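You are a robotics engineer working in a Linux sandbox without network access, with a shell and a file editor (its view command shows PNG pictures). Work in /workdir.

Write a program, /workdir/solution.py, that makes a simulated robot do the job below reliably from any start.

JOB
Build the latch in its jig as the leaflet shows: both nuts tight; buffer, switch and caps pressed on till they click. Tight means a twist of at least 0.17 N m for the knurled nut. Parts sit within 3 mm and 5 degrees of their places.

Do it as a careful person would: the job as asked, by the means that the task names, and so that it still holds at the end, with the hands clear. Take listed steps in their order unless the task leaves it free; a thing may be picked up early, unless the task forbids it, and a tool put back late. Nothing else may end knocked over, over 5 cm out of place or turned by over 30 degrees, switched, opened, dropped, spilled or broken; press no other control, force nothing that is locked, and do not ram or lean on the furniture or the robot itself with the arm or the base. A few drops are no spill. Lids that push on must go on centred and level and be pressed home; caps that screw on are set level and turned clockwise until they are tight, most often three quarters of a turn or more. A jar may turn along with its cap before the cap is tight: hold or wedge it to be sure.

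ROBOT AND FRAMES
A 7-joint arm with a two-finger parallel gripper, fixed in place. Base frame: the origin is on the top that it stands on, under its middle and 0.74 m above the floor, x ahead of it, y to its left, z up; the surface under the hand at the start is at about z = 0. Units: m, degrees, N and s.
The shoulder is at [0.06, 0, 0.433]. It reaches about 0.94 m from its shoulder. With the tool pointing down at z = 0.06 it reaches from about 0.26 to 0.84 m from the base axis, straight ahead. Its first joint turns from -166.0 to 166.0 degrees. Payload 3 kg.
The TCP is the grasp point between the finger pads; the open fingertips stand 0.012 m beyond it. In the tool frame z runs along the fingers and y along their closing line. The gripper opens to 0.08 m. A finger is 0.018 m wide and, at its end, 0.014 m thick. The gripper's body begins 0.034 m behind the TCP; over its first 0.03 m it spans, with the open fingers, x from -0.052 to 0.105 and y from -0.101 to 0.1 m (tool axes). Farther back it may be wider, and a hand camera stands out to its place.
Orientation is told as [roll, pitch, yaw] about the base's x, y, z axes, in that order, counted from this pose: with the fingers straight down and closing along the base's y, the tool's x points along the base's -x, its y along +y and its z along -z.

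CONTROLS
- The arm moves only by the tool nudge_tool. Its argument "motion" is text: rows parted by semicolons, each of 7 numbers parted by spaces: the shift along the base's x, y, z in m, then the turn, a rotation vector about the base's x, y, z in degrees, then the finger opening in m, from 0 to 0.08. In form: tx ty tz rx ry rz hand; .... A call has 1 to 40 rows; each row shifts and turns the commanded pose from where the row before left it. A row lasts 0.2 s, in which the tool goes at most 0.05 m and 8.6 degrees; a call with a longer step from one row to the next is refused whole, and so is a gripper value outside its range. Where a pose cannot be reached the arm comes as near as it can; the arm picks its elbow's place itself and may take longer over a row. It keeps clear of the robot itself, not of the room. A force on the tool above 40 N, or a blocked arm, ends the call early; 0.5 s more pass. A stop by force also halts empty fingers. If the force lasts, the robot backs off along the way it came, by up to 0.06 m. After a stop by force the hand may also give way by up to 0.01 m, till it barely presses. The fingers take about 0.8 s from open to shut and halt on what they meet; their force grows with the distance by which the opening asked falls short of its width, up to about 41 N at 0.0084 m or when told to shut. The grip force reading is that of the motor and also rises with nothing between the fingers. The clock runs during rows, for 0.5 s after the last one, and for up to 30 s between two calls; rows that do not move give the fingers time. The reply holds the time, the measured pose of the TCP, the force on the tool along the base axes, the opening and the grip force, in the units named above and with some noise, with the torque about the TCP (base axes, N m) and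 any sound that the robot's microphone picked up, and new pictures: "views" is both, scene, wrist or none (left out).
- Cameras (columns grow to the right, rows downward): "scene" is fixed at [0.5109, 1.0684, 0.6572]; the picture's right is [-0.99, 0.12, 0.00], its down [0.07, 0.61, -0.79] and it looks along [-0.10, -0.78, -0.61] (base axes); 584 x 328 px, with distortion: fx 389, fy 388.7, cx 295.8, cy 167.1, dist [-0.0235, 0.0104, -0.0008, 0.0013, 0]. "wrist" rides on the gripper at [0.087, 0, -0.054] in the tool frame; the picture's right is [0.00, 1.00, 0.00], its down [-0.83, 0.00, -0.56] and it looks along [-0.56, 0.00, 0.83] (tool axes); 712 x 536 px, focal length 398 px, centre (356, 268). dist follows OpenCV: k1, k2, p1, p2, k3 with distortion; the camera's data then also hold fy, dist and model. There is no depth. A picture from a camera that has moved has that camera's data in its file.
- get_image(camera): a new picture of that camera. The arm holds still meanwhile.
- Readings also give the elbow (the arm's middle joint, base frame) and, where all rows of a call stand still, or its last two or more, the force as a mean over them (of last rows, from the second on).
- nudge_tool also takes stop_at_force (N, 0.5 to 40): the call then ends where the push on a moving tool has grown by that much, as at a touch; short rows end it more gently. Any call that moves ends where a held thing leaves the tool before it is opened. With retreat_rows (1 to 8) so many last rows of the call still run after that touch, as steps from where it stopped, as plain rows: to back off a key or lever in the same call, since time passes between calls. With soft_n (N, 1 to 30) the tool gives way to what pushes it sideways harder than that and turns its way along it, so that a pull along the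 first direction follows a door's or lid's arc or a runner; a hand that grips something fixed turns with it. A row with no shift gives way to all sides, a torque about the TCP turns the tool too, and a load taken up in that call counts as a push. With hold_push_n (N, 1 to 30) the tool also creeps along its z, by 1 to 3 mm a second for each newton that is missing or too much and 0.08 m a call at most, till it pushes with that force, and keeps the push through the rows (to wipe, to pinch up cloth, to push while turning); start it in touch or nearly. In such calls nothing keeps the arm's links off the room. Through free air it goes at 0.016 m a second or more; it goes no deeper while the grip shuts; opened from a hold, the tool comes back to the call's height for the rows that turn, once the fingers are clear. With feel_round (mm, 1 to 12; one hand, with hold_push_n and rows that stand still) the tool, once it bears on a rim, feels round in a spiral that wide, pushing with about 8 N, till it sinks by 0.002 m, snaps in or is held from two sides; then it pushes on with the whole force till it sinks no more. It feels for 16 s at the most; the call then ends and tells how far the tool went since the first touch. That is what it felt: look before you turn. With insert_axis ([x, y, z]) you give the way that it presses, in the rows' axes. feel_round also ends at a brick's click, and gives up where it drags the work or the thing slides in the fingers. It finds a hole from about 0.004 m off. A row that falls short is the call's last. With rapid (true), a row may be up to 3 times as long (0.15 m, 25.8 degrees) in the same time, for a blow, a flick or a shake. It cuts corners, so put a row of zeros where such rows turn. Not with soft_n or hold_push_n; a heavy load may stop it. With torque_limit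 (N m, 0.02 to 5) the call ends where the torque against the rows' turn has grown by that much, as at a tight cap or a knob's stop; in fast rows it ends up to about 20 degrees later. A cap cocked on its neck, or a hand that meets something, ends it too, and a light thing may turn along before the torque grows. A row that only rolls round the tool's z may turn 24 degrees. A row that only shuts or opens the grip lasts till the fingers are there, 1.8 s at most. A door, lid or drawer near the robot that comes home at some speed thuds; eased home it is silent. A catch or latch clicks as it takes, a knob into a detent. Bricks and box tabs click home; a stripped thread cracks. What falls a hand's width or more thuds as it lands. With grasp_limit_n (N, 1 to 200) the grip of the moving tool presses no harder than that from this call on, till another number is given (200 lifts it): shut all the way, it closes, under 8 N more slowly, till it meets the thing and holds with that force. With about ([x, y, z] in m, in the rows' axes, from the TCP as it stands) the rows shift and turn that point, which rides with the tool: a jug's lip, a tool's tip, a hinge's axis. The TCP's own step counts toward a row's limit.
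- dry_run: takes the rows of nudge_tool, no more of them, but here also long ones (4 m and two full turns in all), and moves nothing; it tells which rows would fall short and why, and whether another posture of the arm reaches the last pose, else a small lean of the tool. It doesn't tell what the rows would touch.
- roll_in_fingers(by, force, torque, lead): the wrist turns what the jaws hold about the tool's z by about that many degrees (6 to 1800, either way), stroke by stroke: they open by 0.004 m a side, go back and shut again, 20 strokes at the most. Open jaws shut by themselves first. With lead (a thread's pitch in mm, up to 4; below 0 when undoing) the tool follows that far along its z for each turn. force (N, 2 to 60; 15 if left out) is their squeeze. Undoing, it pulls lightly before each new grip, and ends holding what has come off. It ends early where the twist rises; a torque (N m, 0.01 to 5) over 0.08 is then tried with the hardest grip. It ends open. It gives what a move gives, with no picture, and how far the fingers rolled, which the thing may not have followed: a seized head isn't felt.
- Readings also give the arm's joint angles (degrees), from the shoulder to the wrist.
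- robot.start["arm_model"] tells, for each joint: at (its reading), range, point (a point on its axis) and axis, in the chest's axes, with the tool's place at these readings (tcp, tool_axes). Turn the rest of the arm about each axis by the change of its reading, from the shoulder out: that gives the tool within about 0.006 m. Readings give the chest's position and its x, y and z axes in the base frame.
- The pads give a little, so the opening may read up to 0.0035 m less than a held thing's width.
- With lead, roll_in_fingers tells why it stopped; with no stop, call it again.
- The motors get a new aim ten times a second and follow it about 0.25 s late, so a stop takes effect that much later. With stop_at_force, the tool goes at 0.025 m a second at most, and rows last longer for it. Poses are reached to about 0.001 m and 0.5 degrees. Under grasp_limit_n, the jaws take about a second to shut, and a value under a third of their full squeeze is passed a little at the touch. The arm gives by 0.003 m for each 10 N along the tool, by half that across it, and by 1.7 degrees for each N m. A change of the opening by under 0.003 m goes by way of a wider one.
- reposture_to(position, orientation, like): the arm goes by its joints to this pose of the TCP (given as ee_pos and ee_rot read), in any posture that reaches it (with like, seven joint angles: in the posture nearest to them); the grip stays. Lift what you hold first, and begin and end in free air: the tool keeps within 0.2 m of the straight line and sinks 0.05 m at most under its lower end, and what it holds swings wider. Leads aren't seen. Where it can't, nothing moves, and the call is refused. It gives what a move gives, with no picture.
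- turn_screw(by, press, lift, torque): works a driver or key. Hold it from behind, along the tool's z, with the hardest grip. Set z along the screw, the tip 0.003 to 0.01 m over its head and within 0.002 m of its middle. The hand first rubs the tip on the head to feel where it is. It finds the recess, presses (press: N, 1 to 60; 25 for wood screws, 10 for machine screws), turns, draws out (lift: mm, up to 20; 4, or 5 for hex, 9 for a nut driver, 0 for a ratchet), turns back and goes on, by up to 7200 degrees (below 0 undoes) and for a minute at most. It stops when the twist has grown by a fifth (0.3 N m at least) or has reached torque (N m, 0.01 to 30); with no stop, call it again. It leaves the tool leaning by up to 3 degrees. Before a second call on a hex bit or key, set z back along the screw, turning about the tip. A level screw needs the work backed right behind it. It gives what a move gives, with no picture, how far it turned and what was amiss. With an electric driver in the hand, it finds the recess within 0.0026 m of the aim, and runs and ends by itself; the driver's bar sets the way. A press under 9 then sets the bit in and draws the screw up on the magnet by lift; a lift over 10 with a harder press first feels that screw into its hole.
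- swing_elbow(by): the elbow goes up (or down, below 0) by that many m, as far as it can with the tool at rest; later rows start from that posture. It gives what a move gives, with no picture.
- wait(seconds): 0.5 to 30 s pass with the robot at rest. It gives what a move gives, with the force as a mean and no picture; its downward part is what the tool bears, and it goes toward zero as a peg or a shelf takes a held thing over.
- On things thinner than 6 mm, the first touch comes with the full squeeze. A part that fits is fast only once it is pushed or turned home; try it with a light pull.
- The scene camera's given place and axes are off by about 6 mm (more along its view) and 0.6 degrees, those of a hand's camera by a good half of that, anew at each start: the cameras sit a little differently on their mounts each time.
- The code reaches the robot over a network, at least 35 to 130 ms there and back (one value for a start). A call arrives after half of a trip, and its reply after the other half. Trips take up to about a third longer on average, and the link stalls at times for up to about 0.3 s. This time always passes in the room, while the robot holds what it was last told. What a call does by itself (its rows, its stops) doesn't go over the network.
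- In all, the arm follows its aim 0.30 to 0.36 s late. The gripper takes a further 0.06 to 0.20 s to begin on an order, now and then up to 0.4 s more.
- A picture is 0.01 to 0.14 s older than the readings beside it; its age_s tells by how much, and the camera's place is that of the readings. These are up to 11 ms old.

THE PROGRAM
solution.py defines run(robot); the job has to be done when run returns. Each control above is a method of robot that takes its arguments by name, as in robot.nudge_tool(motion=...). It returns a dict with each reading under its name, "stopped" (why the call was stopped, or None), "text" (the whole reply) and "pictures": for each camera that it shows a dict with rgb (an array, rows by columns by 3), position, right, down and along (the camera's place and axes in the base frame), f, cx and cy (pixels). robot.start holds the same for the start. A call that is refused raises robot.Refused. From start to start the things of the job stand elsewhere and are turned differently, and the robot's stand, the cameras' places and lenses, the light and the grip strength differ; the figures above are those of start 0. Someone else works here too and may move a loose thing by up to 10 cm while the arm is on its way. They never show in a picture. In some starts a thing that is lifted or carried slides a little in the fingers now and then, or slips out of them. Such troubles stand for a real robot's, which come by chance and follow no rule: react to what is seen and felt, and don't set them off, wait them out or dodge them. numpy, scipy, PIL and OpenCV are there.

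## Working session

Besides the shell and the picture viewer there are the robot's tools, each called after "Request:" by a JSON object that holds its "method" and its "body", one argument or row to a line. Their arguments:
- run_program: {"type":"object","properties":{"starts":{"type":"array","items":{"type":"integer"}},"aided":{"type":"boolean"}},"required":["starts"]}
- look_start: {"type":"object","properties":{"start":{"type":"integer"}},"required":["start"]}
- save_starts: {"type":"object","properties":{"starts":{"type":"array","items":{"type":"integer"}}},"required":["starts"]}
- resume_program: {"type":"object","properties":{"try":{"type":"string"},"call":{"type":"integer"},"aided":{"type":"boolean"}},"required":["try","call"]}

Start 0 reads:
time: 0.0
ee_pos: [0.4724, -0.1104, 0.2823]
ee_rot: [0.0, 0.0, 0.0]
force: [-0.4, -1.2, -0.1]
wrist_torque: [-0.01, -0.02, -0.01]
grip_width: 0.0799
grasp_force: 0.1
joint angles: [-11.9, -5.8, -3.1, 150.6, -0.5, 35.2, -14.6]
elbow: [0.1105, -0.0125, 0.7551]
chest position: [-0.0002, 0.0001, 0.4329]
chest axes: [[1.0, 0.0, 0.0], [0.0, 1.0, 0.0], [0.0, 0.0, 1.0]]
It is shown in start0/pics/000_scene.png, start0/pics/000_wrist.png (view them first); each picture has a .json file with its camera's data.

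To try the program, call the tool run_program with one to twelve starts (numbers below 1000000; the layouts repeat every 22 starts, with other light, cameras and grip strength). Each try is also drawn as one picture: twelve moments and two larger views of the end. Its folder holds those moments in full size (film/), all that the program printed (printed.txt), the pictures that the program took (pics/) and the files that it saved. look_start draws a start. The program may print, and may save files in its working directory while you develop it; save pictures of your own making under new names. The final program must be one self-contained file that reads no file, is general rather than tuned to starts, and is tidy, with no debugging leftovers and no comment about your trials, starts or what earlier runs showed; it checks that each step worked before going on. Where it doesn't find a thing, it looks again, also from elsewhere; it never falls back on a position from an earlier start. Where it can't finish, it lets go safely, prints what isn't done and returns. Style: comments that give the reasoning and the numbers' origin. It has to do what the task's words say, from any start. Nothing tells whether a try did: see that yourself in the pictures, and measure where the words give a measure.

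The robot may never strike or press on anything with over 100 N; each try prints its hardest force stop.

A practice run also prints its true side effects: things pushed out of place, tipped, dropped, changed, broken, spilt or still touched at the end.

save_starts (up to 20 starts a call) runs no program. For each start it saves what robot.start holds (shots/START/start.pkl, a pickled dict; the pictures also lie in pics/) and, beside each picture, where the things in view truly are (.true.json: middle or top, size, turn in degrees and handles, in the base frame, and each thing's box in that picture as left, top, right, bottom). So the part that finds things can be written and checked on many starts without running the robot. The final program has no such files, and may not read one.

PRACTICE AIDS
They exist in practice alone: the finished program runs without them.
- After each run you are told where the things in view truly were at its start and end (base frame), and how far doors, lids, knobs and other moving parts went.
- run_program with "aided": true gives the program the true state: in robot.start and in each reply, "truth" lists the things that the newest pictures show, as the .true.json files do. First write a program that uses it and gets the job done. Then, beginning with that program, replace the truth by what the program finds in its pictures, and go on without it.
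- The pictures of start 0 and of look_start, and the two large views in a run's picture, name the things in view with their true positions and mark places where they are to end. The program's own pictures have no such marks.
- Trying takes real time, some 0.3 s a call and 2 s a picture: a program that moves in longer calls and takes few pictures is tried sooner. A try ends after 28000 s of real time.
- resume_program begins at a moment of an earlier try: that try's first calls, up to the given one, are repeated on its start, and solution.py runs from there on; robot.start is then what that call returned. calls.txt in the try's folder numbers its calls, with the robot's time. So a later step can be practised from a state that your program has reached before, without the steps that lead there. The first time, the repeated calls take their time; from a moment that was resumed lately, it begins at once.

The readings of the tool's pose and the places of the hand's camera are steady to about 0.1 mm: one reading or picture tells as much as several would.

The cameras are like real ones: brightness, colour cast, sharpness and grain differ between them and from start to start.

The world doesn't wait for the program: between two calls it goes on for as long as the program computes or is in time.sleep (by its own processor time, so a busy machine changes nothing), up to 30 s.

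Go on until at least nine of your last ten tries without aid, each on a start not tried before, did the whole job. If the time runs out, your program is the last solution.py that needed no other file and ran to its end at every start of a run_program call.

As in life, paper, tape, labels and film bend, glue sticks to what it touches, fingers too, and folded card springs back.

```bash
cd /workdir; ls -laR . | head -50; cat start0/pics/*.json; nproc; free -g; python3 -c "import cv2, scipy, numpy; print(cv2.__version__, scipy.__version__, numpy.__version__)"; pip list 2>/dev/null
```

```text
.:
total 16
drwxr-xr-x  4 agent agent 4096 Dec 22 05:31 .
drwxr-xr-x 22 root  root  4096 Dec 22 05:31 ..
drwxr-xr-x  2 agent agent 4096 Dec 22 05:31 pics
drwxr-xr-x  3 agent agent 4096 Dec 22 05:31 start0

./pics:
total 8
drwxr-xr-x 2 agent agent 4096 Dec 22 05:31 .
drwxr-xr-x 4 agent agent 4096 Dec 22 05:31 ..

./start0:
total 12
drwxr-xr-x 3 agent agent 4096 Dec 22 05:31 .
drwxr-xr-x 4 agent agent 4096 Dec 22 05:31 ..
drwxr-xr-x 2 agent agent 4096 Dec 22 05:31 pics

./start0/pics:
total 752
drwxr-xr-x 2 agent agent   4096 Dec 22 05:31 .
drwxr-xr-x 3 agent agent   4096 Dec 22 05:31 ..
-rw-r--r-- 1 agent agent    276 Jan  1  1970 000_scene.json
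-rw-r--r-- 1 agent agent 276015 Jan  1  1970 000_scene.png
-rw-r--r-- 1 agent agent    196 Jan  1  1970 000_wrist.json
-rw-r--r-- 1 agent agent 472436 Jan  1  1970 000_wrist.png
{"position": [0.5109, 1.0684, 0.6572], "right": [-0.9927, 0.1202, 0.0], "down": [0.0737, 0.6084, -0.7902], "along": [-0.095, -0.7845, -0.6128], "f": 389.0, "cx": 295.8, "cy": 167.1, "fy": 388.7, "dist": [-0.0235, 0.0104, -0.0008, 0.0013, 0], "model": "radial", "age_s": 0.041}{"position": [0.3856, -0.1104, 0.3366], "right": [0.0003, 1.0, -0.0008], "down": [0.8271, 0.0002, 0.5621], "along": [0.5621, -0.0008, -0.8271], "f": 398.1, "cx": 356.0, "cy": 268.0, "age_s": 0.03}2
               total        used        free      shared  buff/cache   available
Mem:               3           0           3           0           0           3
Swap:              0           0           0
4.12.0 1.16.1 2.3.5
```

View /workdir/start0/pics/000_scene.png

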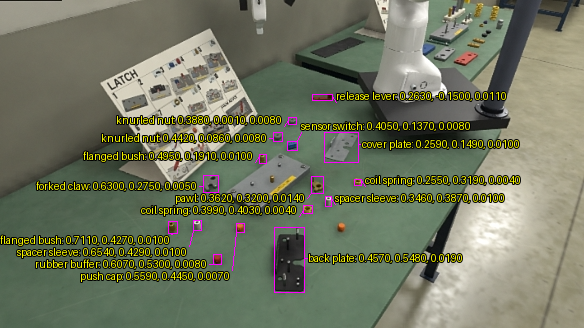

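View /workdir/start0/pics/000_wrist.png

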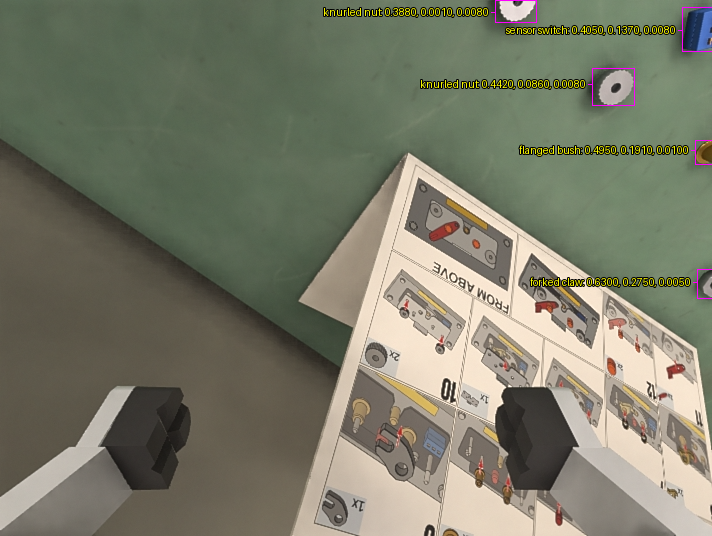

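Request:
{"method": "save_starts", "body": {
  "starts": [0,1,2,3,4,5,6,7,8,9,10]
}}

```text
shots/0: start.pkl, pics/000_scene.true.json, pics/000_wrist.true.json
shots/1: start.pkl, pics/000_scene.true.json, pics/000_wrist.true.json
shots/2: start.pkl, pics/000_scene.true.json, pics/000_wrist.true.json
shots/3: start.pkl, pics/000_scene.true.json, pics/000_wrist.true.json
shots/4: start.pkl, pics/000_scene.true.json, pics/000_wrist.true.json
shots/5: start.pkl, pics/000_scene.true.json, pics/000_wrist.true.json
shots/6: start.pkl, pics/000_scene.true.json, pics/000_wrist.true.json
shots/7: start.pkl, pics/000_scene.true.json, pics/000_wrist.true.json
shots/8: start.pkl, pics/000_scene.true.json, pics/000_wrist.true.json
shots/9: start.pkl, pics/000_scene.true.json, pics/000_wrist.true.json
shots/10: start.pkl, pics/000_scene.true.json, pics/000_wrist.true.json
```

```bash
cd /workdir; ls -R shots | head -40; cat shots/0/pics/*.true.json
```

```text
shots:
0
1
10
2
3
4
5
6
7
8
9

shots/0:
pics
start.pkl

shots/0/pics:
000_scene.json
000_scene.png
000_scene.true.json
000_wrist.json
000_wrist.png
000_wrist.true.json

shots/1:
pics
start.pkl

shots/1/pics:
000_scene.json
000_scene.png
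000_scene.true.json
000_wrist.json
000_wrist.png
000_wrist.true.json

shots/10:
pics
start.pkl
{"time_s": 0.0, "things": [{"name": "back plate", "centre": [0.457, 0.548, 0.019], "size": [0.146, 0.058, 0.037], "yaw": -99.0, "tilt": 0, "foot_top_z": [0.0, 0.037], "box": [274, 227, 304, 292]}, {"name": "forked claw", "centre": [0.63, 0.275, 0.005], "size": [0.052, 0.043, 0.009], "yaw": 109.0, "tilt": 0, "foot_top_z": [0.0, 0.009], "box": [203, 175, 218, 192]}, {"name": "pawl", "centre": [0.362, 0.32, 0.014], "size": [0.045, 0.034, 0.027], "yaw": 72.0, "tilt": 0, "foot_top_z": [0.0, 0.027], "box": [311, 176, 323, 193]}, {"name": "flanged bush", "centre": [0.711, 0.427, 0.01], "size": [0.02, 0.02, 0.02], "yaw": 153.0, "tilt": 0, "foot_top_z": [0.0, 0.02], "box": [168, 221, 177, 233]}, {"name": "coil spring", "centre": [0.399, 0.403, 0.004], "size": [0.019, 0.019, 0.009], "yaw": 165.0, "tilt": 0, "foot_top_z": [0.0, 0.009], "box": [303, 205, 312, 213]}, {"name": "spacer sleeve", "centre": [0.346, 0.387, 0.01], "size": [0.014, 0.014, 0.02], "yaw": 52.0, "tilt": 0, "foot_top_z": [0.0, 0.02], "box": [325, 196, 331, 206]}, {"name": "flanged bush", "centre": [0.495, 0.191, 0.01], "size": [0.02, 0.02, 0.02], "yaw": -69.0, "tilt": 0, "foot_top_z": [0.0, 0.02], "box": [259, 154, 266, 163]}, {"name": "coil spring", "centre": [0.255, 0.319, 0.004], "size": [0.019, 0.019, 0.009], "yaw": 179.0, "tilt": 0, "foot_top_z": [0.0, 0.009], "box": [354, 179, 361, 185]}, {"name": "spacer sleeve", "centre": [0.654, 0.429, 0.01], "size": [0.014, 0.014, 0.02], "yaw": 69.0, "tilt": 0, "foot_top_z": [0.0, 0.02], "box": [193, 220, 201, 230]}, {"name": "cover plate", "centre": [0.259, 0.149, 0.01], "size": [0.146, 0.058, 0.02], "yaw": -121.0, "tilt": 0, "foot_top_z": [0.0, 0.02], "box": [324, 132, 358, 162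]}, {"name": "release lever", "centre": [0.263, -0.15, 0.011], "size": [0.051, 0.061, 0.021], "yaw": 120.0, "tilt": 0, "foot_top_z": [0.0, 0.021], "box": [312, 94, 332, 100]}, {"name": "rubber buffer", "centre": [0.607, 0.53, 0.008], "size": [0.014, 0.014, 0.015], "yaw": 52.0, "tilt": 0, "foot_top_z": [0.0, 0.015], "box": [213, 254, 221, 264]}, {"name": "sensor switch", "centre": [0.405, 0.137, 0.008], "size": [0.024, 0.013, 0.016], "yaw": -166.0, "tilt": 0, "foot_top_z": [0.0, 0.016], "box": [287, 141, 297, 150]}, {"name": "knurled nut", "centre": [0.442, 0.086, 0.008], "size": [0.025, 0.025, 0.015], "yaw": -173.0, "tilt": 0, "foot_top_z": [0.0, 0.015], "box": [273, 132, 282, 141]}, {"name": "push cap", "centre": [0.559, 0.445, 0.007], "size": [0.016, 0.016, 0.014], "yaw": -55.0, "tilt": 0, "foot_top_z": [0.0, 0.015], "box": [236, 223, 244, 232]}, {"name": "knurled nut", "centre": [0.388, 0.001, 0.008], "size": [0.025, 0.025, 0.015], "yaw": -128.0, "tilt": 0, "foot_top_z": [0.0, 0.015], "box": [288, 117, 296, 124]}]}{"time_s": 0.0, "things": [{"name": "back plate", "centre": [0.457, 0.548, 0.019], "size": [0.146, 0.058, 0.037], "yaw": -99.0, "tilt": 0, "foot_top_z": [0.0, 0.037]}, {"name": "forked claw", "centre": [0.63, 0.275, 0.005], "size": [0.052, 0.043, 0.009], "yaw": 109.0, "tilt": 0, "foot_top_z": [0.0, 0.009], "box": [697, 269, 712, 298]}, {"name": "pawl", "centre": [0.362, 0.32, 0.014], "size": [0.045, 0.034, 0.027], "yaw": 72.0, "tilt": 0, "foot_top_z": [0.0, 0.027]}, {"name": "flanged bush", "centre": [0.711, 0.427, 0.01], "size": [0.02, 0.02, 0.02], "yaw": 153.0, "tilt": 0, "foot_top_z": [0.0, 0.02]}, {"name": "coil spring", "centre": [0.399, 0.403, 0.004], "size": [0.019, 0.019, 0.009], "yaw": 165.0, "tilt": 0, "foot_top_z": [0.0, 0.009]}, {"name": "spacer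 sleeve", "centre": [0.346, 0.387, 0.01], "size": [0.014, 0.014, 0.02], "yaw": 52.0, "tilt": 0, "foot_top_z": [0.0, 0.02]}, {"name": "flanged bush", "centre": [0.495, 0.191, 0.01], "size": [0.02, 0.02, 0.02], "yaw": -69.0, "tilt": 0, "foot_top_z": [0.0, 0.02], "box": [695, 140, 712, 164]}, {"name": "coil spring", "centre": [0.255, 0.319, 0.004], "size": [0.019, 0.019, 0.009], "yaw": 179.0, "tilt": 0, "foot_top_z": [0.0, 0.009]}, {"name": "spacer sleeve", "centre": [0.654, 0.429, 0.01], "size": [0.014, 0.014, 0.02], "yaw": 69.0, "tilt": 0, "foot_top_z": [0.0, 0.02]}, {"name": "cover plate", "centre": [0.259, 0.149, 0.01], "size": [0.146, 0.058, 0.02], "yaw": -121.0, "tilt": 0, "foot_top_z": [0.0, 0.02]}, {"name": "release lever", "centre": [0.263, -0.15, 0.011], "size": [0.051, 0.061, 0.021], "yaw": 120.0, "tilt": 0, "foot_top_z": [0.0, 0.021]}, {"name": "rubber buffer", "centre": [0.607, 0.53, 0.008], "size": [0.014, 0.014, 0.015], "yaw": 52.0, "tilt": 0, "foot_top_z": [0.0, 0.015]}, {"name": "sensor switch", "centre": [0.405, 0.137, 0.008], "size": [0.024, 0.013, 0.016], "yaw": -166.0, "tilt": 0, "foot_top_z": [0.0, 0.016], "box": [682, 7, 712, 51]}, {"name": "knurled nut", "centre": [0.442, 0.086, 0.008], "size": [0.025, 0.025, 0.015], "yaw": -173.0, "tilt": 0, "foot_top_z": [0.0, 0.015], "box": [592, 68, 634, 105]}, {"name": "push cap", "centre": [0.559, 0.445, 0.007], "size": [0.016, 0.016, 0.014], "yaw": -55.0, "tilt": 0, "foot_top_z": [0.0, 0.015]}, {"name": "knurled nut", "centre": [0.388, 0.001, 0.008], "size": [0.025, 0.025, 0.015], "yaw": -128.0, "tilt": 0, "foot_top_z": [0.0, 0.015], "box": [495, 0, 536, 22]}]}
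```

Request:
{"method": "save_starts", "body": {
  "starts": [11,12,13,14,15,16,17,18,19,20,21]
}}

```text
shots/11: start.pkl, pics/000_scene.true.json, pics/000_wrist.true.json
shots/12: start.pkl, pics/000_scene.true.json, pics/000_wrist.true.json
shots/13: start.pkl, pics/000_scene.true.json, pics/000_wrist.true.json
shots/14: start.pkl, pics/000_scene.true.json, pics/000_wrist.true.json
shots/15: start.pkl, pics/000_scene.true.json, pics/000_wrist.true.json
shots/16: start.pkl, pics/000_scene.true.json, pics/000_wrist.true.json
shots/17: start.pkl, pics/000_scene.true.json, pics/000_wrist.true.json
shots/18: start.pkl, pics/000_scene.true.json, pics/000_wrist.true.json
shots/19: start.pkl, pics/000_scene.true.json, pics/000_wrist.true.json
shots/20: start.pkl, pics/000_scene.true.json, pics/000_wrist.true.json
shots/21: start.pkl, pics/000_scene.true.json, pics/000_wrist.true.json
```

```bash
cd /workdir; python3 -c "
import pickle
s=pickle.load(open('shots/0/start.pkl','rb'))
for k,v in s.items():
    if k=='pictures':
        for c,p in v.items(): print(c,{a:(b if a!='rgb' else b.shape) for a,b in p.items()})
    else: print(k,v)
"
python3 -c "
import cv2,numpy as np
ims=[cv2.imread(f'/workdir/shots/{i}/pics/000_scene.png') for i in range(11)]
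print([i.shape for i in ims])
ims=[cv2.resize(i,(584,328)) for i in ims]+[np.zeros((328,584,3),np.uint8)]
cv2.imwrite('/tmp/m.png',np.vstack([np.hstack(ims[i*3:i*3+3]) for i in range(4)]))
"; which gcc g++ cc clang
```

```text
stopped None
text time: 0.0
ee_pos: [0.4724, -0.1104, 0.2823]
ee_rot: [0.0, 0.0, 0.0]
force: [-0.4, -1.2, -0.1]
wrist_torque: [-0.01, -0.02, -0.01]
grip_width: 0.0799
grasp_force: 0.1
joint angles: [-11.9, -5.8, -3.1, 150.6, -0.5, 35.2, -14.6]
elbow: [0.1105, -0.0125, 0.7551]
chest position: [-0.0002, 0.0001, 0.4329]
chest axes: [[1.0, 0.0, 0.0], [0.0, 1.0, 0.0], [0.0, 0.0, 1.0]]
time 0.0
ee_pos [0.4724, -0.1104, 0.2823]
ee_rot [0.0, 0.0, 0.0]
force [-0.4, -1.2, -0.1]
wrist_torque [-0.01, -0.02, -0.01]
grip_width 0.0799
grasp_force 0.1
joint angles [-11.9, -5.8, -3.1, 150.6, -0.5, 35.2, -14.6]
elbow [0.1105, -0.0125, 0.7551]
chest position [-0.0002, 0.0001, 0.4329]
chest axes [[1.0, 0.0, 0.0], [0.0, 1.0, 0.0], [0.0, 0.0, 1.0]]
scene {'position': array([0.5109, 1.0684, 0.6572]), 'right': array([-0.9927,  0.1202,  0.    ]), 'down': array([ 0.0737,  0.6084, -0.7902]), 'along': array([-0.095 , -0.7845, -0.6128]), 'f': 389.0, 'cx': 295.8, 'cy': 167.1, 'fy': 388.7, 'dist': array([-0.0235,  0.0104, -0.0008,  0.0013,  0.    ]), 'model': 'radial', 'age_s': 0.041, 'rgb': (328, 584, 3)}
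wrist {'position': array([ 0.3856, -0.1104,  0.3366]), 'right': array([ 3.e-04,  1.e+00, -8.e-04]), 'down': array([8.271e-01, 2.000e-04, 5.621e-01]), 'along': array([ 5.621e-01, -8.000e-04, -8.271e-01]), 'f': 398.1, 'cx': 356.0, 'cy': 268.0, 'age_s': 0.03, 'rgb': (536, 712, 3)}
arm_model {'at': [-11.91, -5.79, -3.15, 150.59, -0.55, 35.19, -14.58], 'range': [[-164.0, 164.0], [-99.0, 99.0], [-164.0, 164.0], [6.0, 174.0], [-164.0, 164.0], [-33.0, 179.0], [-209.0, 119.0]], 'point': [[0.06, 0.0, 0.0], [0.06, 0.0, 0.0], [0.0288, 0.0066, 0.3144], [0.1081, -0.0148, 0.3227], [0.3873, -0.0882, 0.0565], [0.3873, -0.0882, 0.0565], [0.4724, -0.1104, -0.0505]], 'axis': [[0.0, 0.0, 1.0], [0.2063, 0.9785, 0.0], [-0.0988, 0.0208, 0.9949], [0.2595, 0.9657, 0.0055], [0.5577, -0.1451, -0.8172], [0.2519, 0.9678, 0.0], [0.0, 0.0, -1.0]], 'slides': [False, False, False, False, False, False, False], 'tcp': [0.4724, -0.1104, -0.1505], 'tool_axes': [[-1.0, 0.0001, 0.0], [0.0001, 1.0, 0.0001], [0.0, 0.0, -1.0]]}
[(328, 584, 3), (328, 584, 3), (328, 584, 3), (328, 584, 3), (328, 584, 3), (328, 584, 3), (328, 584, 3), (328, 584, 3), (328, 584, 3), (328, 584, 3), (328, 584, 3)]which: no gcc in (/usr/local/sbin:/usr/local/bin:/usr/sbin:/usr/bin:/sbin:/bin)
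which: no g++ in (/usr/local/sbin:/usr/local/bin:/usr/sbin:/usr/bin:/sbin:/bin)
which: no cc in (/usr/local/sbin:/usr/local/bin:/usr/sbin:/usr/bin:/sbin:/bin)
which: no clang in (/usr/local/sbin:/usr/local/bin:/usr/sbin:/usr/bin:/sbin:/bin)
```

View /tmp/m.png

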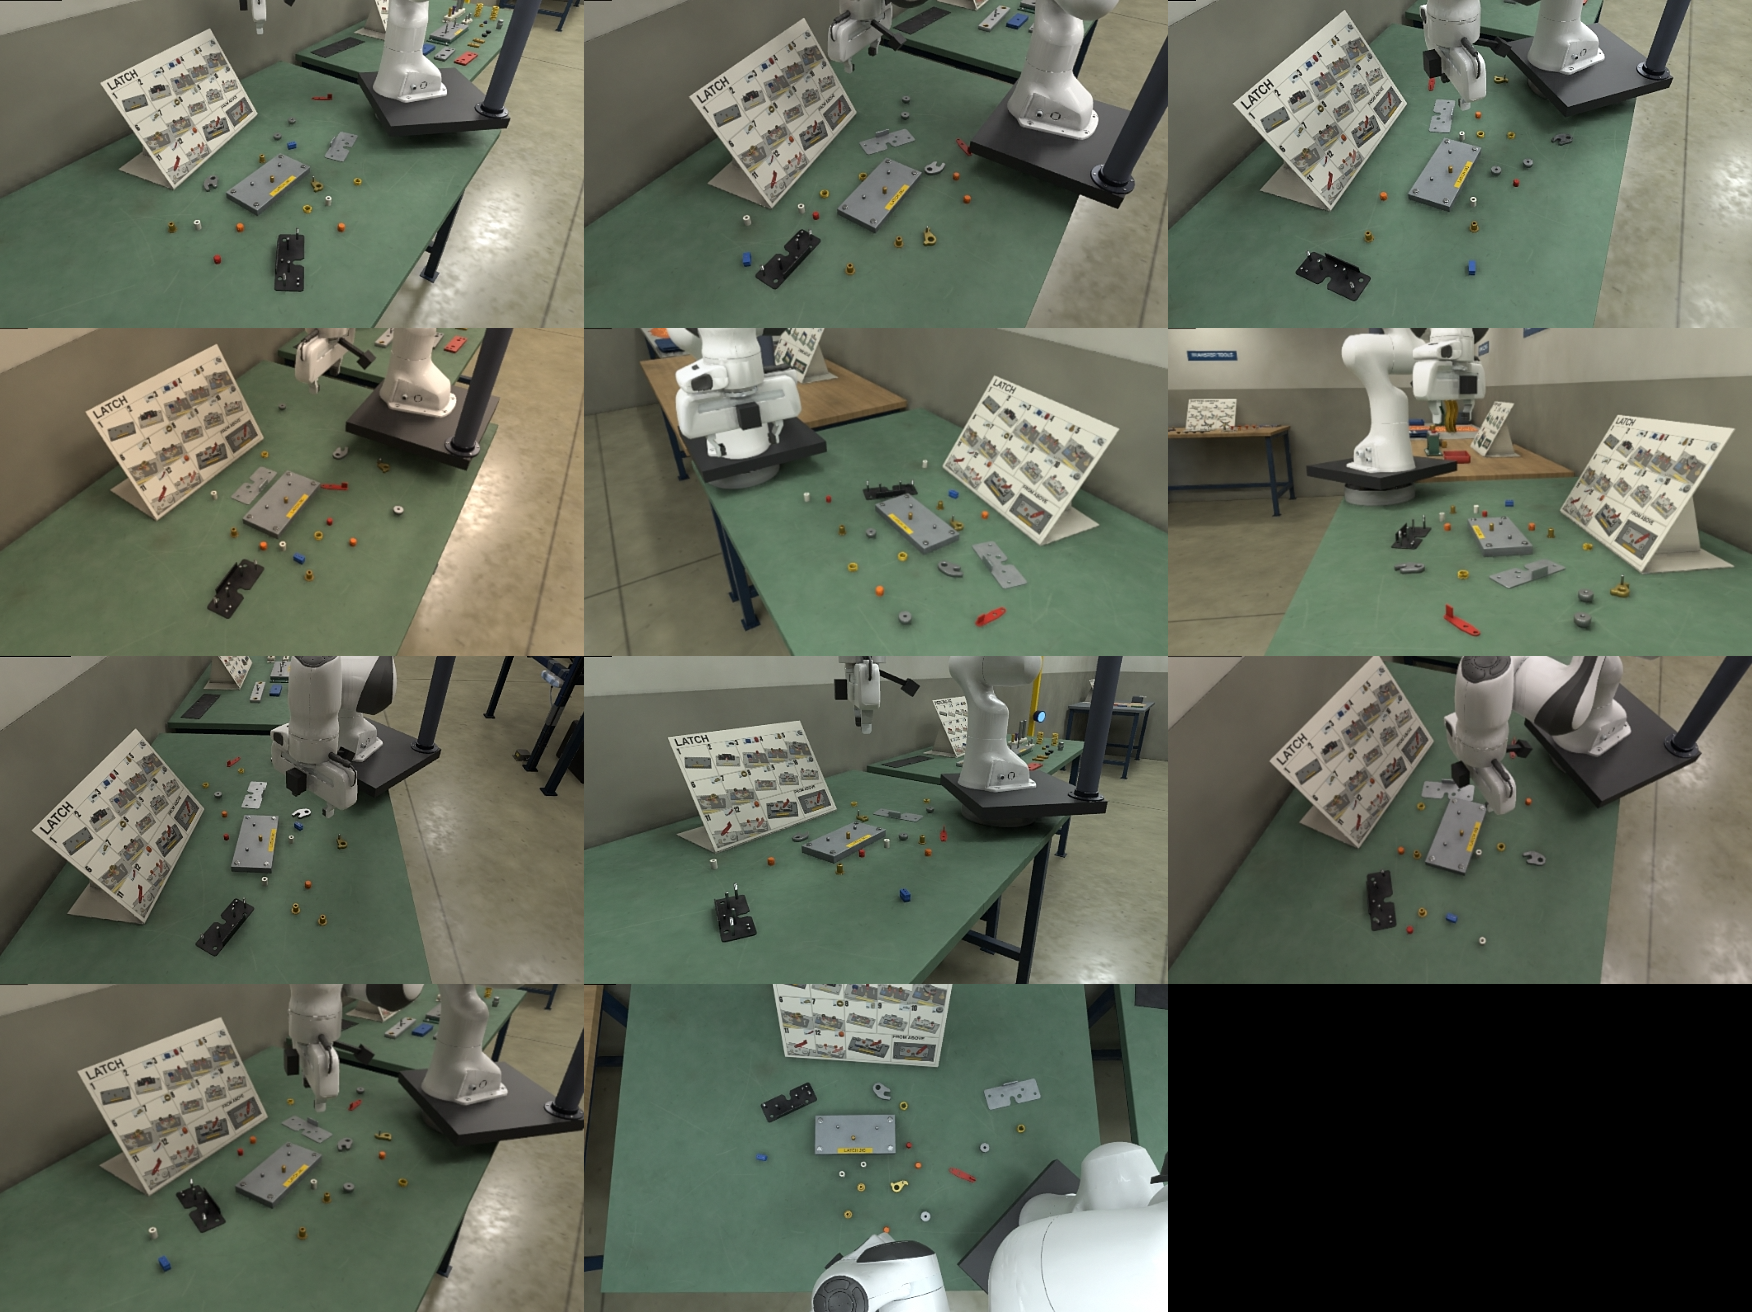

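```bash
cd /workdir; python3 -c "
import cv2,numpy as np
ims=[cv2.imread(f'/workdir/shots/{i}/pics/000_scene.png') for i in range(11,22)]
print([i.shape for i in ims])
ims=[cv2.resize(i,(584,328)) for i in ims]+[np.zeros((328,584,3),np.uint8)]
cv2.imwrite('/tmp/m.png',np.vstack([np.hstack(ims[i*3:i*3+3]) for i in range(4)]))
"
python3 -c "
import pickle,json,numpy as np
for i in range(22):
    s=pickle.load(open(f'shots/{i}/start.pkl','rb'))
    t=json.load(open(f'shots/{i}/pics/000_scene.true.json'))['things']
    c=np.array([x['centre'] for x in t]); r=np.hypot(c[:,0],c[:,1]); a=np.degrees(np.arctan2(c[:,1],c[:,0]))
    w=s['pictures']['wrist']
    print(i,s['ee_pos'],s['ee_rot'],len(t),'r',r.min().round(3),r.max().round(3),'ang',a.min().round(),a.max().round(),'z',min(x['foot_top_z'][0] for x in t),max(x['foot_top_z'][0] for x in t),s['pictures']['scene']['position'],w['f'],w['cx'],w['cy'],w['rgb'].shape, w.get('dist'), s['chest position'], s['joint angles'])
"
```

```text
[(328, 584, 3), (328, 584, 3), (328, 584, 3), (328, 584, 3), (328, 584, 3), (328, 584, 3), (328, 584, 3), (328, 584, 3), (328, 584, 3), (328, 584, 3), (328, 584, 3)]
0 [0.4724, -0.1104, 0.2823] [0.0, 0.0, 0.0] 16 r 0.299 0.829 ang -30.0 51.0 z 0.0 0.0 [0.5109 1.0684 0.6572] 398.1 356.0 268.0 (536, 712, 3) None [-0.0002, 0.0001, 0.4329] [-11.9, -5.8, -3.1, 150.6, -0.5, 35.2, -14.6]
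1 [0.4212, 0.2672, 0.2598] [0.0, 0.0, 0.0] 16 r 0.228 0.819 ang 3.0 75.0 z 0.0 0.0 [-0.1027  1.004   0.7478] 398.1 356.0 268.0 (536, 712, 3) None [0.0001, -0.0002, 0.4329] [36.2, 0.8, 0.3, 147.0, 0.0, 32.2, 36.5]
2 [0.4827, 0.2836, 0.2913] [0.0, 0.0, 0.0] 16 r 0.197 0.886 ang -25.0 57.0 z 0.0 0.0 [0.7353 0.9116 0.7575] 398.1 356.0 268.0 (536, 712, 3) None [-0.0002, -0.0, 0.4331] [32.3, 5.3, 1.5, 134.8, -0.2, 39.9, 34.1]
3 [0.135, 0.3792, 0.316] [0.0, 0.0, 0.0] 16 r 0.233 0.775 ang 16.0 103.0 z 0.0 0.0 [-0.2587  1.1459  0.7877] 398.1 356.0 268.0 (536, 712, 3) None [0.0001, -0.0003, 0.433] [77.5, -17.3, 1.4, 156.4, 0.6, 40.9, 78.3]
4 [0.478, -0.0831, 0.302] [0.0, 0.0, 0.0] 16 r 0.275 0.848 ang 6.0 61.0 z 0.0 0.0 [ 1.1819 -0.2522  0.6238] 398.1 356.0 268.0 (536, 712, 3) None [-0.0, 0.0001, 0.4329] [21.5, -10.2, -33.6, 149.9, -9.0, 39.0, -4.6]
5 [0.4464, -0.1904, 0.2798] [0.0, 0.0, 0.0] 16 r 0.301 0.893 ang -37.0 20.0 z 0.0 0.0 [ 1.0152 -0.9141  0.3291] 398.1 356.0 268.0 (536, 712, 3) None [-0.0001, -0.0001, 0.433] [-24.1, -4.9, -2.2, 150.0, -0.3, 34.8, -26.0]
6 [0.478, 0.2915, 0.2689] [0.0, 0.0, 0.0] 16 r 0.308 0.738 ang -49.0 38.0 z 0.0 0.0 [0.8942 0.7221 0.7179] 398.1 356.0 268.0 (536, 712, 3) None [-0.0001, 0.0001, 0.4331] [34.8, 8.0, 0.1, 135.3, 0.0, 36.7, 34.9]
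7 [0.4567, 0.3238, 0.325] [0.0, 0.0, 0.0] 16 r 0.208 0.849 ang -40.0 49.0 z 0.0 0.0 [0.5669 1.1616 0.436 ] 398.1 356.0 268.0 (536, 712, 3) None [0.0001, 0.0, 0.433] [38.8, 2.2, 0.4, 132.9, 0.0, 44.9, 39.3]
8 [0.4587, 0.1422, 0.2565] [0.0, 0.0, 0.0] 15 r 0.218 0.74 ang -31.0 35.0 z 0.0 0.0 [0.6987 0.5384 0.8548] 398.1 356.0 268.0 (536, 712, 3) None [-0.0, -0.0001, 0.4331] [18.3, -2.4, 1.4, 151.9, 0.1, 30.6, 19.6]
9 [0.5006, 0.2505, 0.2667] [0.0, 0.0, 0.0] 16 r 0.258 0.894 ang -41.0 41.0 z 0.0 0.0 [0.672  0.9414 0.6388] 398.1 356.0 268.0 (536, 712, 3) None [-0.0001, -0.0002, 0.4331] [29.6, 7.9, 0.1, 135.8, 0.0, 36.2, 29.7]
10 [0.3045, 0.3775, 0.2786] [0.0, 0.0, 0.0] 16 r 0.28 0.779 ang -34.0 37.0 z 0.0 0.0 [0.339  0.2728 1.1005] 398.1 356.0 268.0 (536, 712, 3) None [0.0, 0.0001, 0.4331] [55.7, -1.8, 1.4, 146.5, 0.1, 35.3, 57.0]
11 [0.3565, 0.2915, 0.3468] [0.0, 0.0, 0.0] 16 r 0.24 0.79 ang -12.0 80.0 z 0.0 0.0 [-0.164   0.9317  0.7959] 398.1 356.0 268.0 (536, 712, 3) None [-0.0, 0.0001, 0.4331] [42.3, -15.9, 2.3, 149.6, 0.9, 46.3, 43.8]
12 [0.3078, 0.3901, 0.2602] [0.0, 0.0, 0.0] 16 r 0.273 0.839 ang -29.0 46.0 z 0.0 0.0 [0.9463 0.9536 0.5379] 398.1 356.0 268.0 (536, 712, 3) None [0.0001, -0.0001, 0.4328] [55.7, 2.6, 1.9, 144.6, -0.2, 32.9, 57.7]
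13 [0.4021, 0.357, 0.335] [0.0, 0.0, 0.0] 16 r 0.259 0.896 ang 4.0 58.0 z 0.0 0.0 [ 1.1368 -0.2697  1.1295] 398.1 356.0 268.0 (536, 712, 3) None [0.0001, 0.0, 0.4329] [45.8, -1.5, 0.4, 135.8, 0.0, 45.7, 46.2]
14 [0.3271, 0.2869, 0.308] [0.0, 0.0, 0.0] 16 r 0.262 0.897 ang 4.0 48.0 z 0.0 0.0 [ 1.2357 -0.0314  0.5801] 398.1 356.0 268.0 (536, 712, 3) None [-0.0001, -0.0001, 0.4329] [44.4, -15.2, 2.9, 155.9, 1.2, 39.4, 46.2]
15 [0.4655, 0.2162, 0.3042] [0.0, 0.0, 0.0] 16 r 0.232 0.865 ang -5.0 57.0 z 0.0 0.0 [0.3758 0.976  0.7798] 398.1 356.0 268.0 (536, 712, 3) None [-0.0001, 0.0001, 0.433] [25.7, -3.6, 2.4, 143.8, 0.2, 39.8, 27.9]
16 [0.4833, -0.0442, 0.3121] [0.0, 0.0, 0.0] 16 r 0.22 0.88 ang -45.0 29.0 z 0.0 0.0 [ 0.7952 -1.0111  0.4223] 398.1 356.0 268.0 (536, 712, 3) None [0.0002, 0.0002, 0.4329] [7.7, -10.3, -14.0, 149.7, -3.8, 40.4, -3.1]
17 [0.4172, 0.2473, 0.3509] [0.0, 0.0, 0.0] 16 r 0.268 0.859 ang -22.0 45.0 z 0.0 0.0 [0.8729 0.8613 0.7203] 398.1 356.0 268.0 (536, 712, 3) None [0.0002, -0.0001, 0.433] [32.8, -13.0, 1.9, 145.9, 0.6, 47.0, 34.3]
18 [0.1736, 0.3705, 0.3128] [0.0, 0.0, 0.0] 16 r 0.201 0.901 ang -30.0 52.0 z 0.0 0.0 [0.4813 1.027  0.7678] 398.1 356.0 268.0 (536, 712, 3) None [-0.0, 0.0, 0.4332] [71.9, -16.7, 1.1, 156.4, 0.5, 40.3, 72.6]
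19 [0.5041, 0.1596, 0.3579] [0.0, 0.0, 0.0] 16 r 0.239 0.852 ang -24.0 34.0 z 0.0 0.0 [0.904 0.681 0.858] 398.1 356.0 268.0 (536, 712, 3) None [-0.0001, 0.0, 0.4331] [16.1, -7.4, 3.6, 138.8, 0.6, 48.6, 19.3]
20 [-0.0349, 0.4886, 0.3523] [0.1, 0.0, 0.1] 16 r 0.252 0.723 ang -14.0 84.0 z 0.0 0.0 [0.0338 0.885  0.8314] 398.1 356.0 268.0 (536, 712, 3) None [0.0002, 0.0001, 0.433] [79.8, -2.9, 21.1, 134.3, 1.4, 48.3, 99.9]
21 [0.4839, -0.0183, 0.2864] [0.0, 0.0, 0.0] 16 r 0.185 0.875 ang -26.0 53.0 z 0.0 0.0 [0.7314 0.7209 0.8984] 398.1 356.0 268.0 (536, 712, 3) None [-0.0, 0.0001, 0.4329] [10.2, -6.9, -12.9, 151.0, -2.6, 35.8, -0.5]
```

View /tmp/m.png

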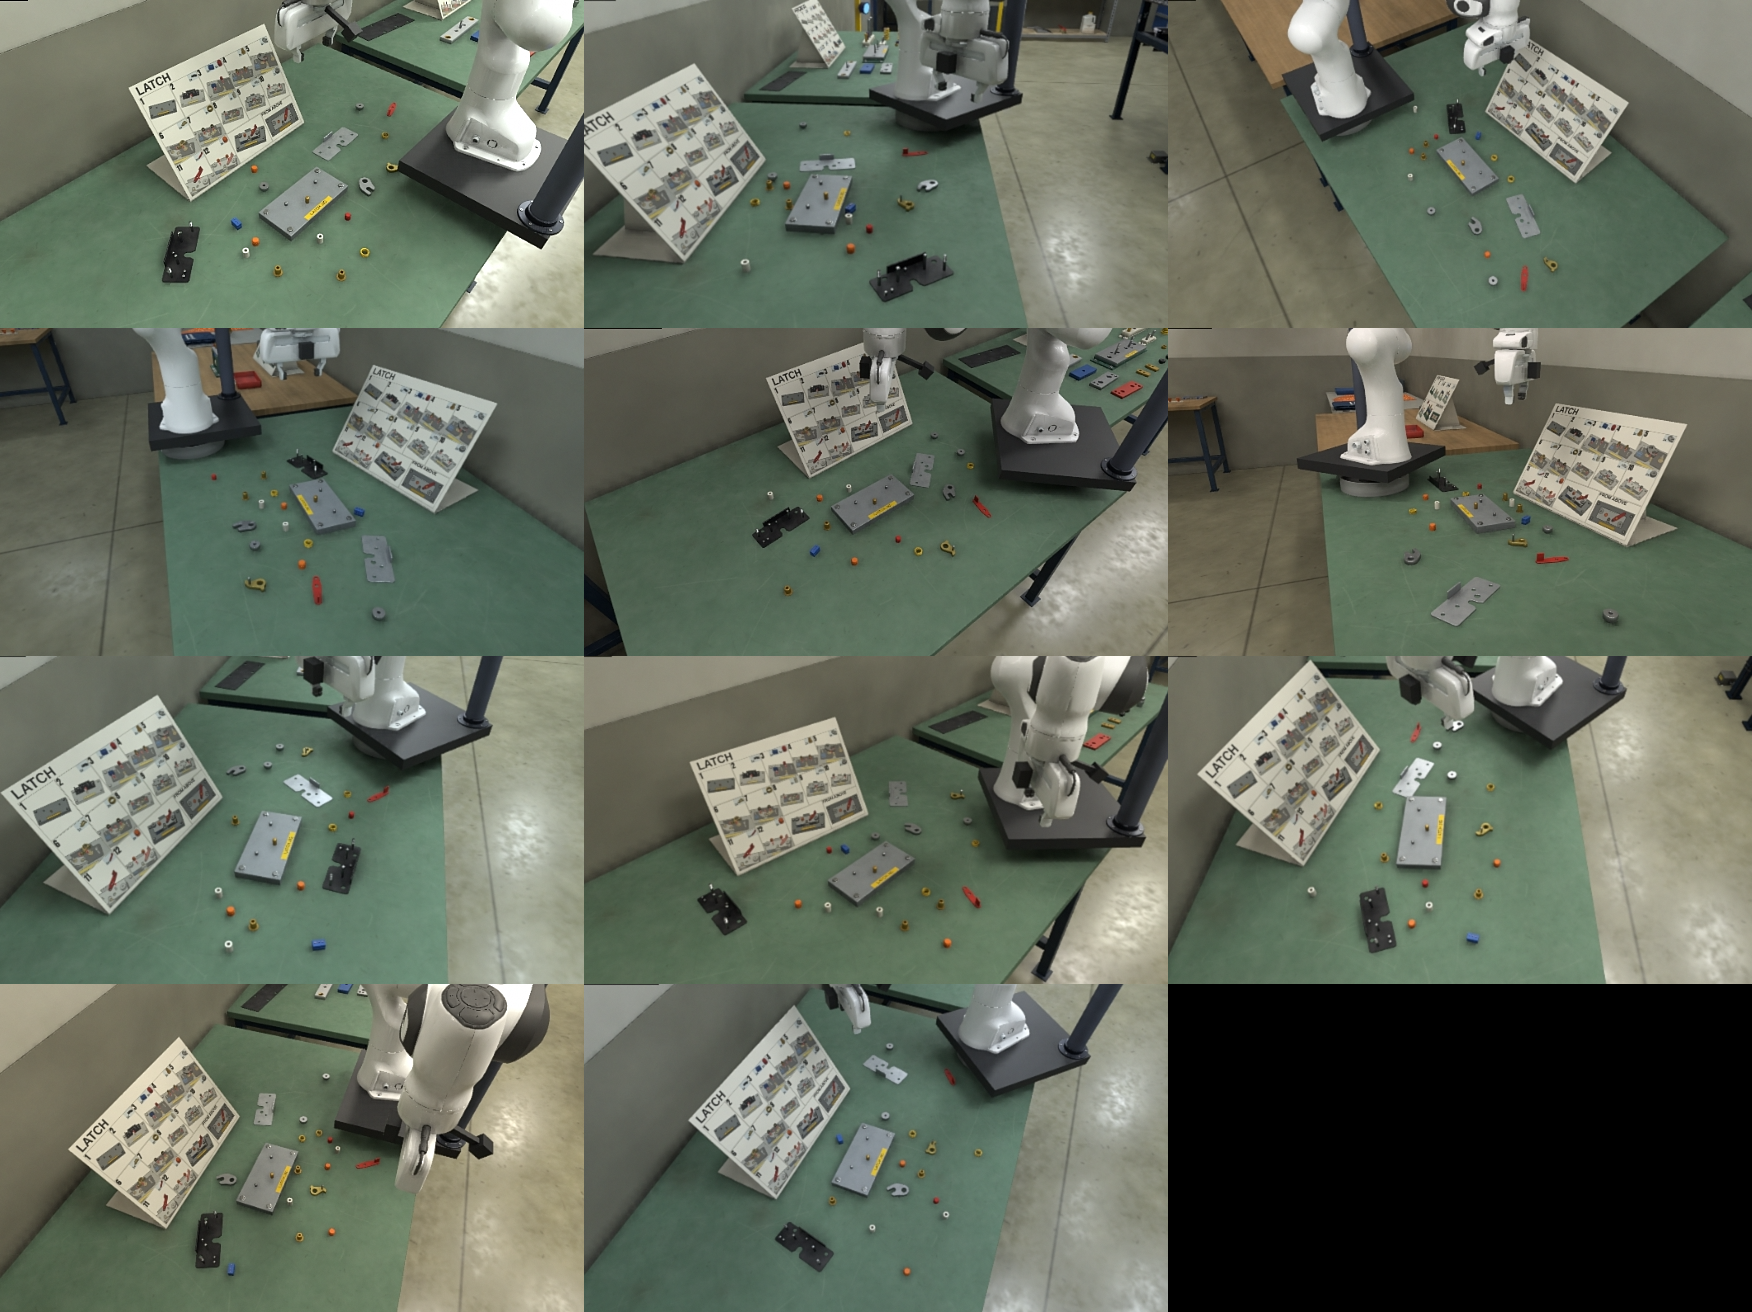

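Request:
{"method": "look_start", "body": {
  "start": 10
}}

```text
time: 0.0
ee_pos: [0.3045, 0.3775, 0.2786]
ee_rot: [0.0, 0.0, 0.0]
force: [-0.3, -0.8, -0.4]
wrist_torque: [0.01, 0.02, -0.01]
grip_width: 0.08
grasp_force: 0.1
joint angles: [55.7, -1.8, 1.4, 146.5, 0.1, 35.3, 57.0]
elbow: [0.0979, 0.0608, 0.7508]
chest position: [0.0, 0.0001, 0.4331]
chest axes: [[1.0, -0.0002, 0.0], [0.0002, 1.0, 0.0], [0.0, 0.0, 1.0]]
pictures: runs/003_start10/pics/000_scene.png, runs/003_start10/pics/000_wrist.png
```

View /workdir/runs/003_start10/pics/000_scene.png

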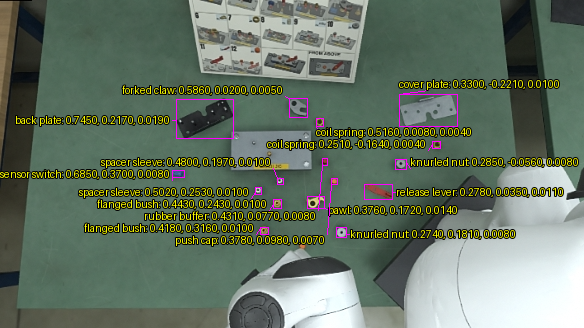

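```bash
cd /workdir; python3 -c "
import cv2,numpy as np
ims=[cv2.imread(f'/workdir/shots/{i}/pics/000_wrist.png') for i in range(22)]
ims=[cv2.resize(i,(356,268),interpolation=cv2.INTER_AREA) for i in ims]+[np.zeros((268,356,3),np.uint8)]*3
cv2.imwrite('/tmp/m.png',np.vstack([np.hstack(ims[i*5:i*5+5]) for i in range(5)]))
"; ls -R runs
```

```text
runs:
003_start10

runs/003_start10:
pics

runs/003_start10/pics:
000_scene.json
000_scene.png
000_wrist.json
000_wrist.png
```

View /tmp/m.png

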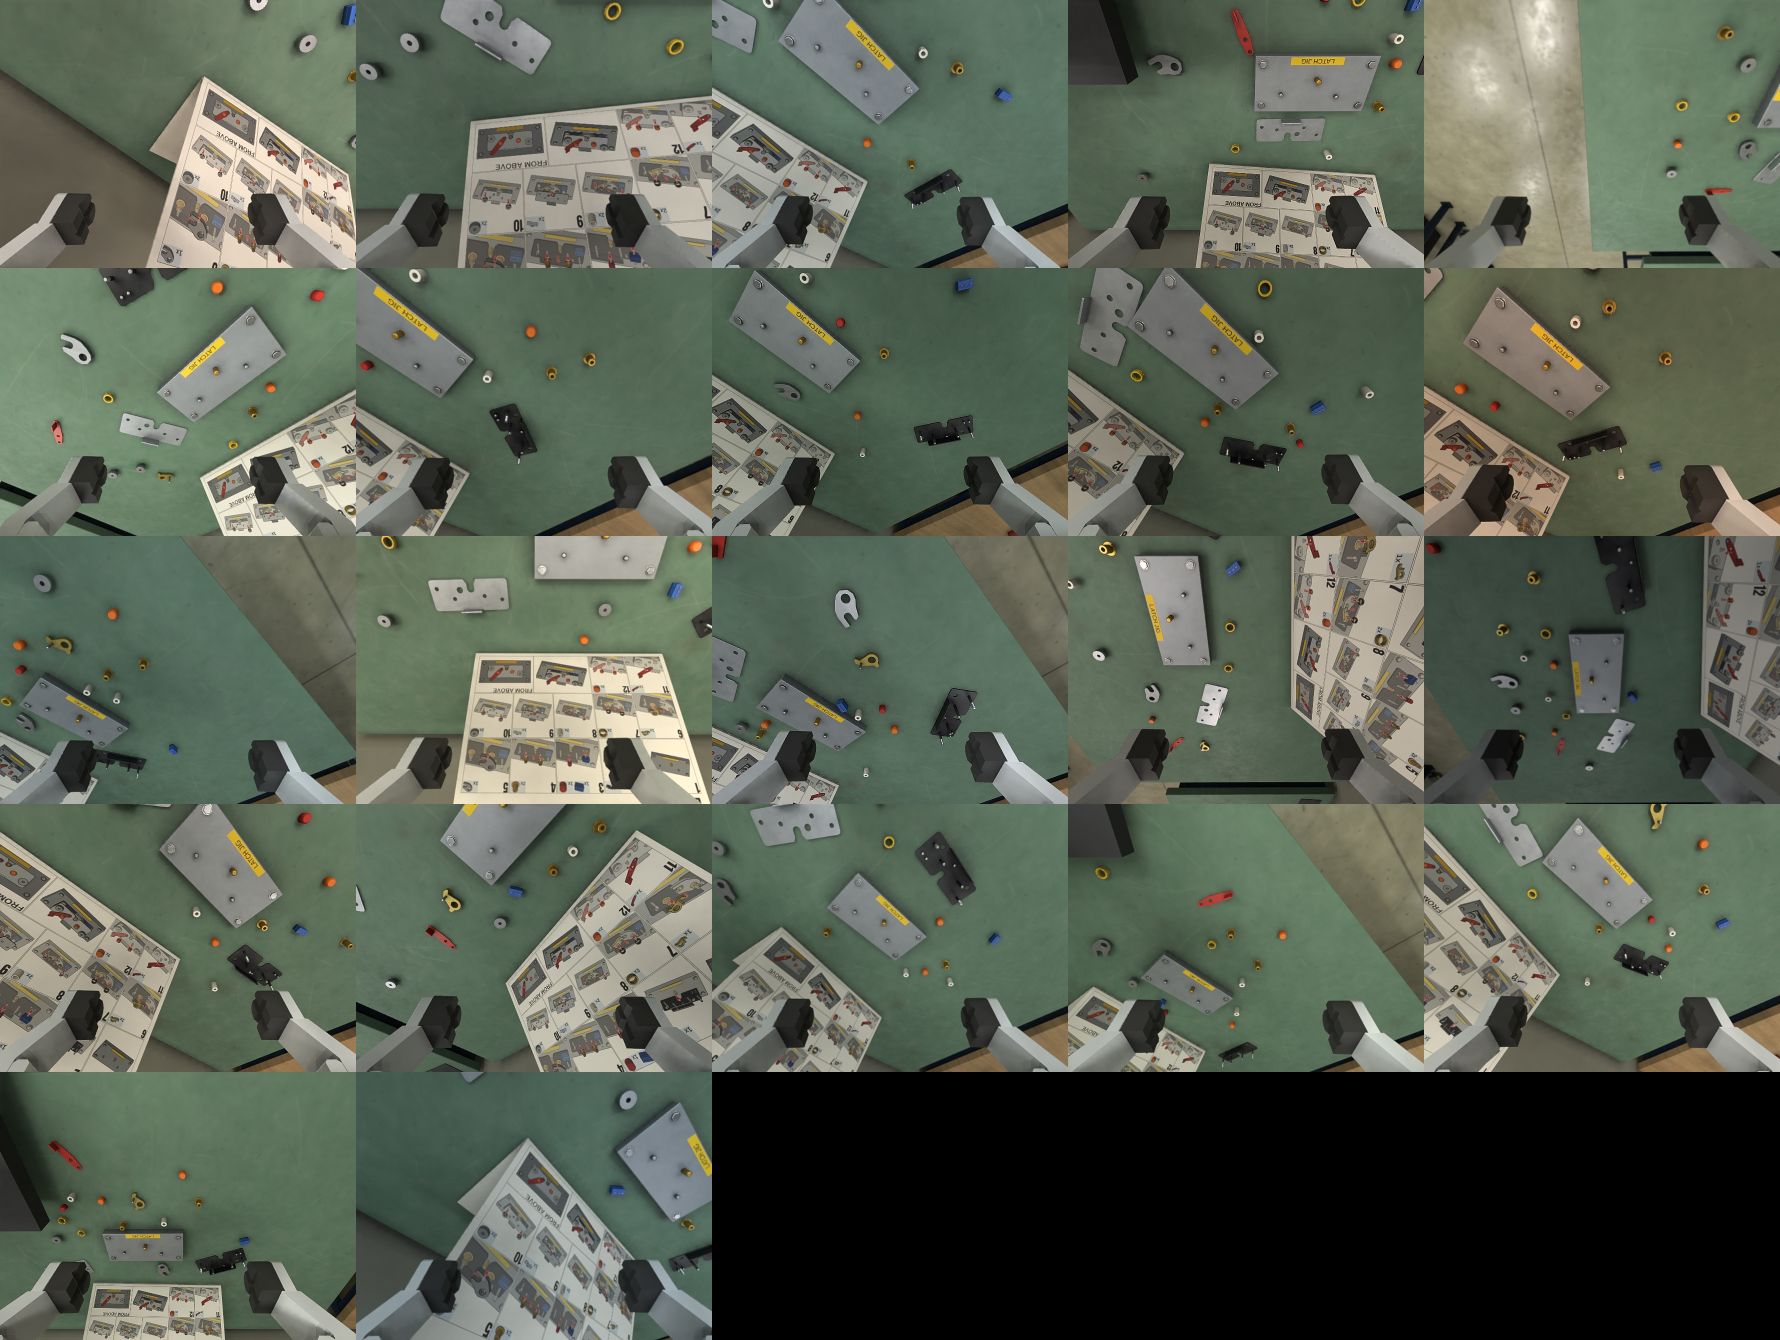

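```bash
mkdir -p /workdir/dev; cd /workdir; cat > dev/base.py <<'EOF'
import numpy as np, cv2, json, pickle
from scipy.spatial.transform import Rotation as Rot
R0=np.diag([-1.,1.,-1.])
def ray(c,u,v):
    K=np.array([[c['f'],0,c['cx']],[0,c.get('fy',c['f']),c['cy']],[0,0,1.]])
    p=cv2.undistortPoints(np.array([[[u,v]]],float),K,np.array(c.get('dist',[0,0,0,0,0]),float))[0,0]
    d=np.array(c['right'])*p[0]+np.array(c['down'])*p[1]+np.array(c['along'])
    return d/np.linalg.norm(d)
def onz(c,u,v,z=0):
    d=ray(c,u,v); o=np.array(c['position']); return o+d*(z-o[2])/d[2]
def tri(obs):
    A=np.zeros((3,3));b=np.zeros(3)
    for c,u,v in obs:
        d=ray(c,u,v);M=np.eye(3)-np.outer(d,d);A+=M;b+=M@np.array(c['position'])
    return np.linalg.solve(A,b)
class Arm:
    def __init__(s,robot):
        s.r=robot; s.last=robot.start
    def pose(s):
        return np.array(s.last['ee_pos']), Rot.from_euler('xyz',s.last['ee_rot'],degrees=True)
    def go(s,p,rot,w=None,views='none',step=0.045,**kw):
        p0,r0=s.pose()
        if np.isscalar(rot): rot=Rot.from_euler('z',rot,degrees=True)
        if w is None: w=s.w
        s.w=w
        d=np.array(p)-p0; rv=(rot*r0.inv()).as_rotvec(degrees=True)
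        n=max(1,int(np.ceil(max(np.linalg.norm(d)/step,np.linalg.norm(rv)/8))))
        row=' '.join('%.6f'%x for x in [*(d/n),*(rv/n),w])
        s.last=s.r.nudge_tool(motion=';'.join([row]*n),views=views,**kw)
        return s.last
    w=0.08
EOF
python3 -c "
import sys; sys.path.insert(0,'dev')
from base import *
s=pickle.load(open('shots/0/start.pkl','rb'))
c=s['pictures']['scene'];w=s['pictures']['wrist']
print(onz(c,173,189),onz(c,257,113),onz(w,409,153),onz(w,300,300),onz(c,119,170))
for p in [(227,192),(255,208),(309,165),(284,156)]: print(onz(c,*p,0.015))
a=onz(c,173,189);b=onz(c,257,113)
# top corner
d=ray(c,99,63);o=c['position'];e=(b-a)/np.linalg.norm(b-a)
t=((a-o)@e)/(d@e);print(o+t*d)
d=ray(c,217,28);t=((b-o)@e)/(d@e);print(o+t*d)
"
```

```text
[0.73448786 0.28065312 0.        ] [ 0.50287453 -0.08353076  0.        ] [ 0.49553916 -0.06540762  0.        ] [ 0.6562137 -0.1713011  0.       ] [0.8927636  0.18187713 0.        ]
[0.5937425  0.32627986 0.015     ]
[0.52659474 0.39206876 0.015     ]
[0.37467876 0.24133211 0.015     ]
[0.43801474 0.19195826 0.015     ]
[0.84319486 0.21151774 0.31798343]
[ 0.60642312 -0.14938549  0.26712805]
```

```bash
cd /workdir; cat dev/base.py > solution.py; cat >> solution.py <<'EOF'
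CAM=np.array([0.087,0,-0.054]); AL=np.array([-0.562,0,0.827])
def look(arm,target,dist,yaw,pitch=0):
    rot=Rot.from_euler('z',yaw,degrees=True)*Rot.from_euler('y',pitch,degrees=True)
    M=rot.as_matrix()@R0
    p=np.array(target)-M@AL*dist-M@CAM
    r=arm.go(p,rot,views='wrist')
    print(np.round(p,3),r['ee_pos'],r['ee_rot'],r['stopped'])
    return r
def run(robot):
    arm=Arm(robot)
    a=np.array([0.728,0.278,0]);b=np.array([0.497,-0.068,0]);up=np.array([0.105,-0.07,0.275])
    arm.go([0.40,0.05,0.33],-34)
    look(arm,(a+b)/2+up*0.5,0.3,-34,-25)
    for v in (0.8,0.5,0.25):
        for u in ((0.2,0.5,0.8) if v!=0.5 else (0.8,0.5,0.2)):
            look(arm,a+(b-a)*u+up*v,0.15,-34,-25 if v>0.3 else -15)
    print(robot.get_image(camera='scene')['text'])
EOF
```

```text
(no output)
```

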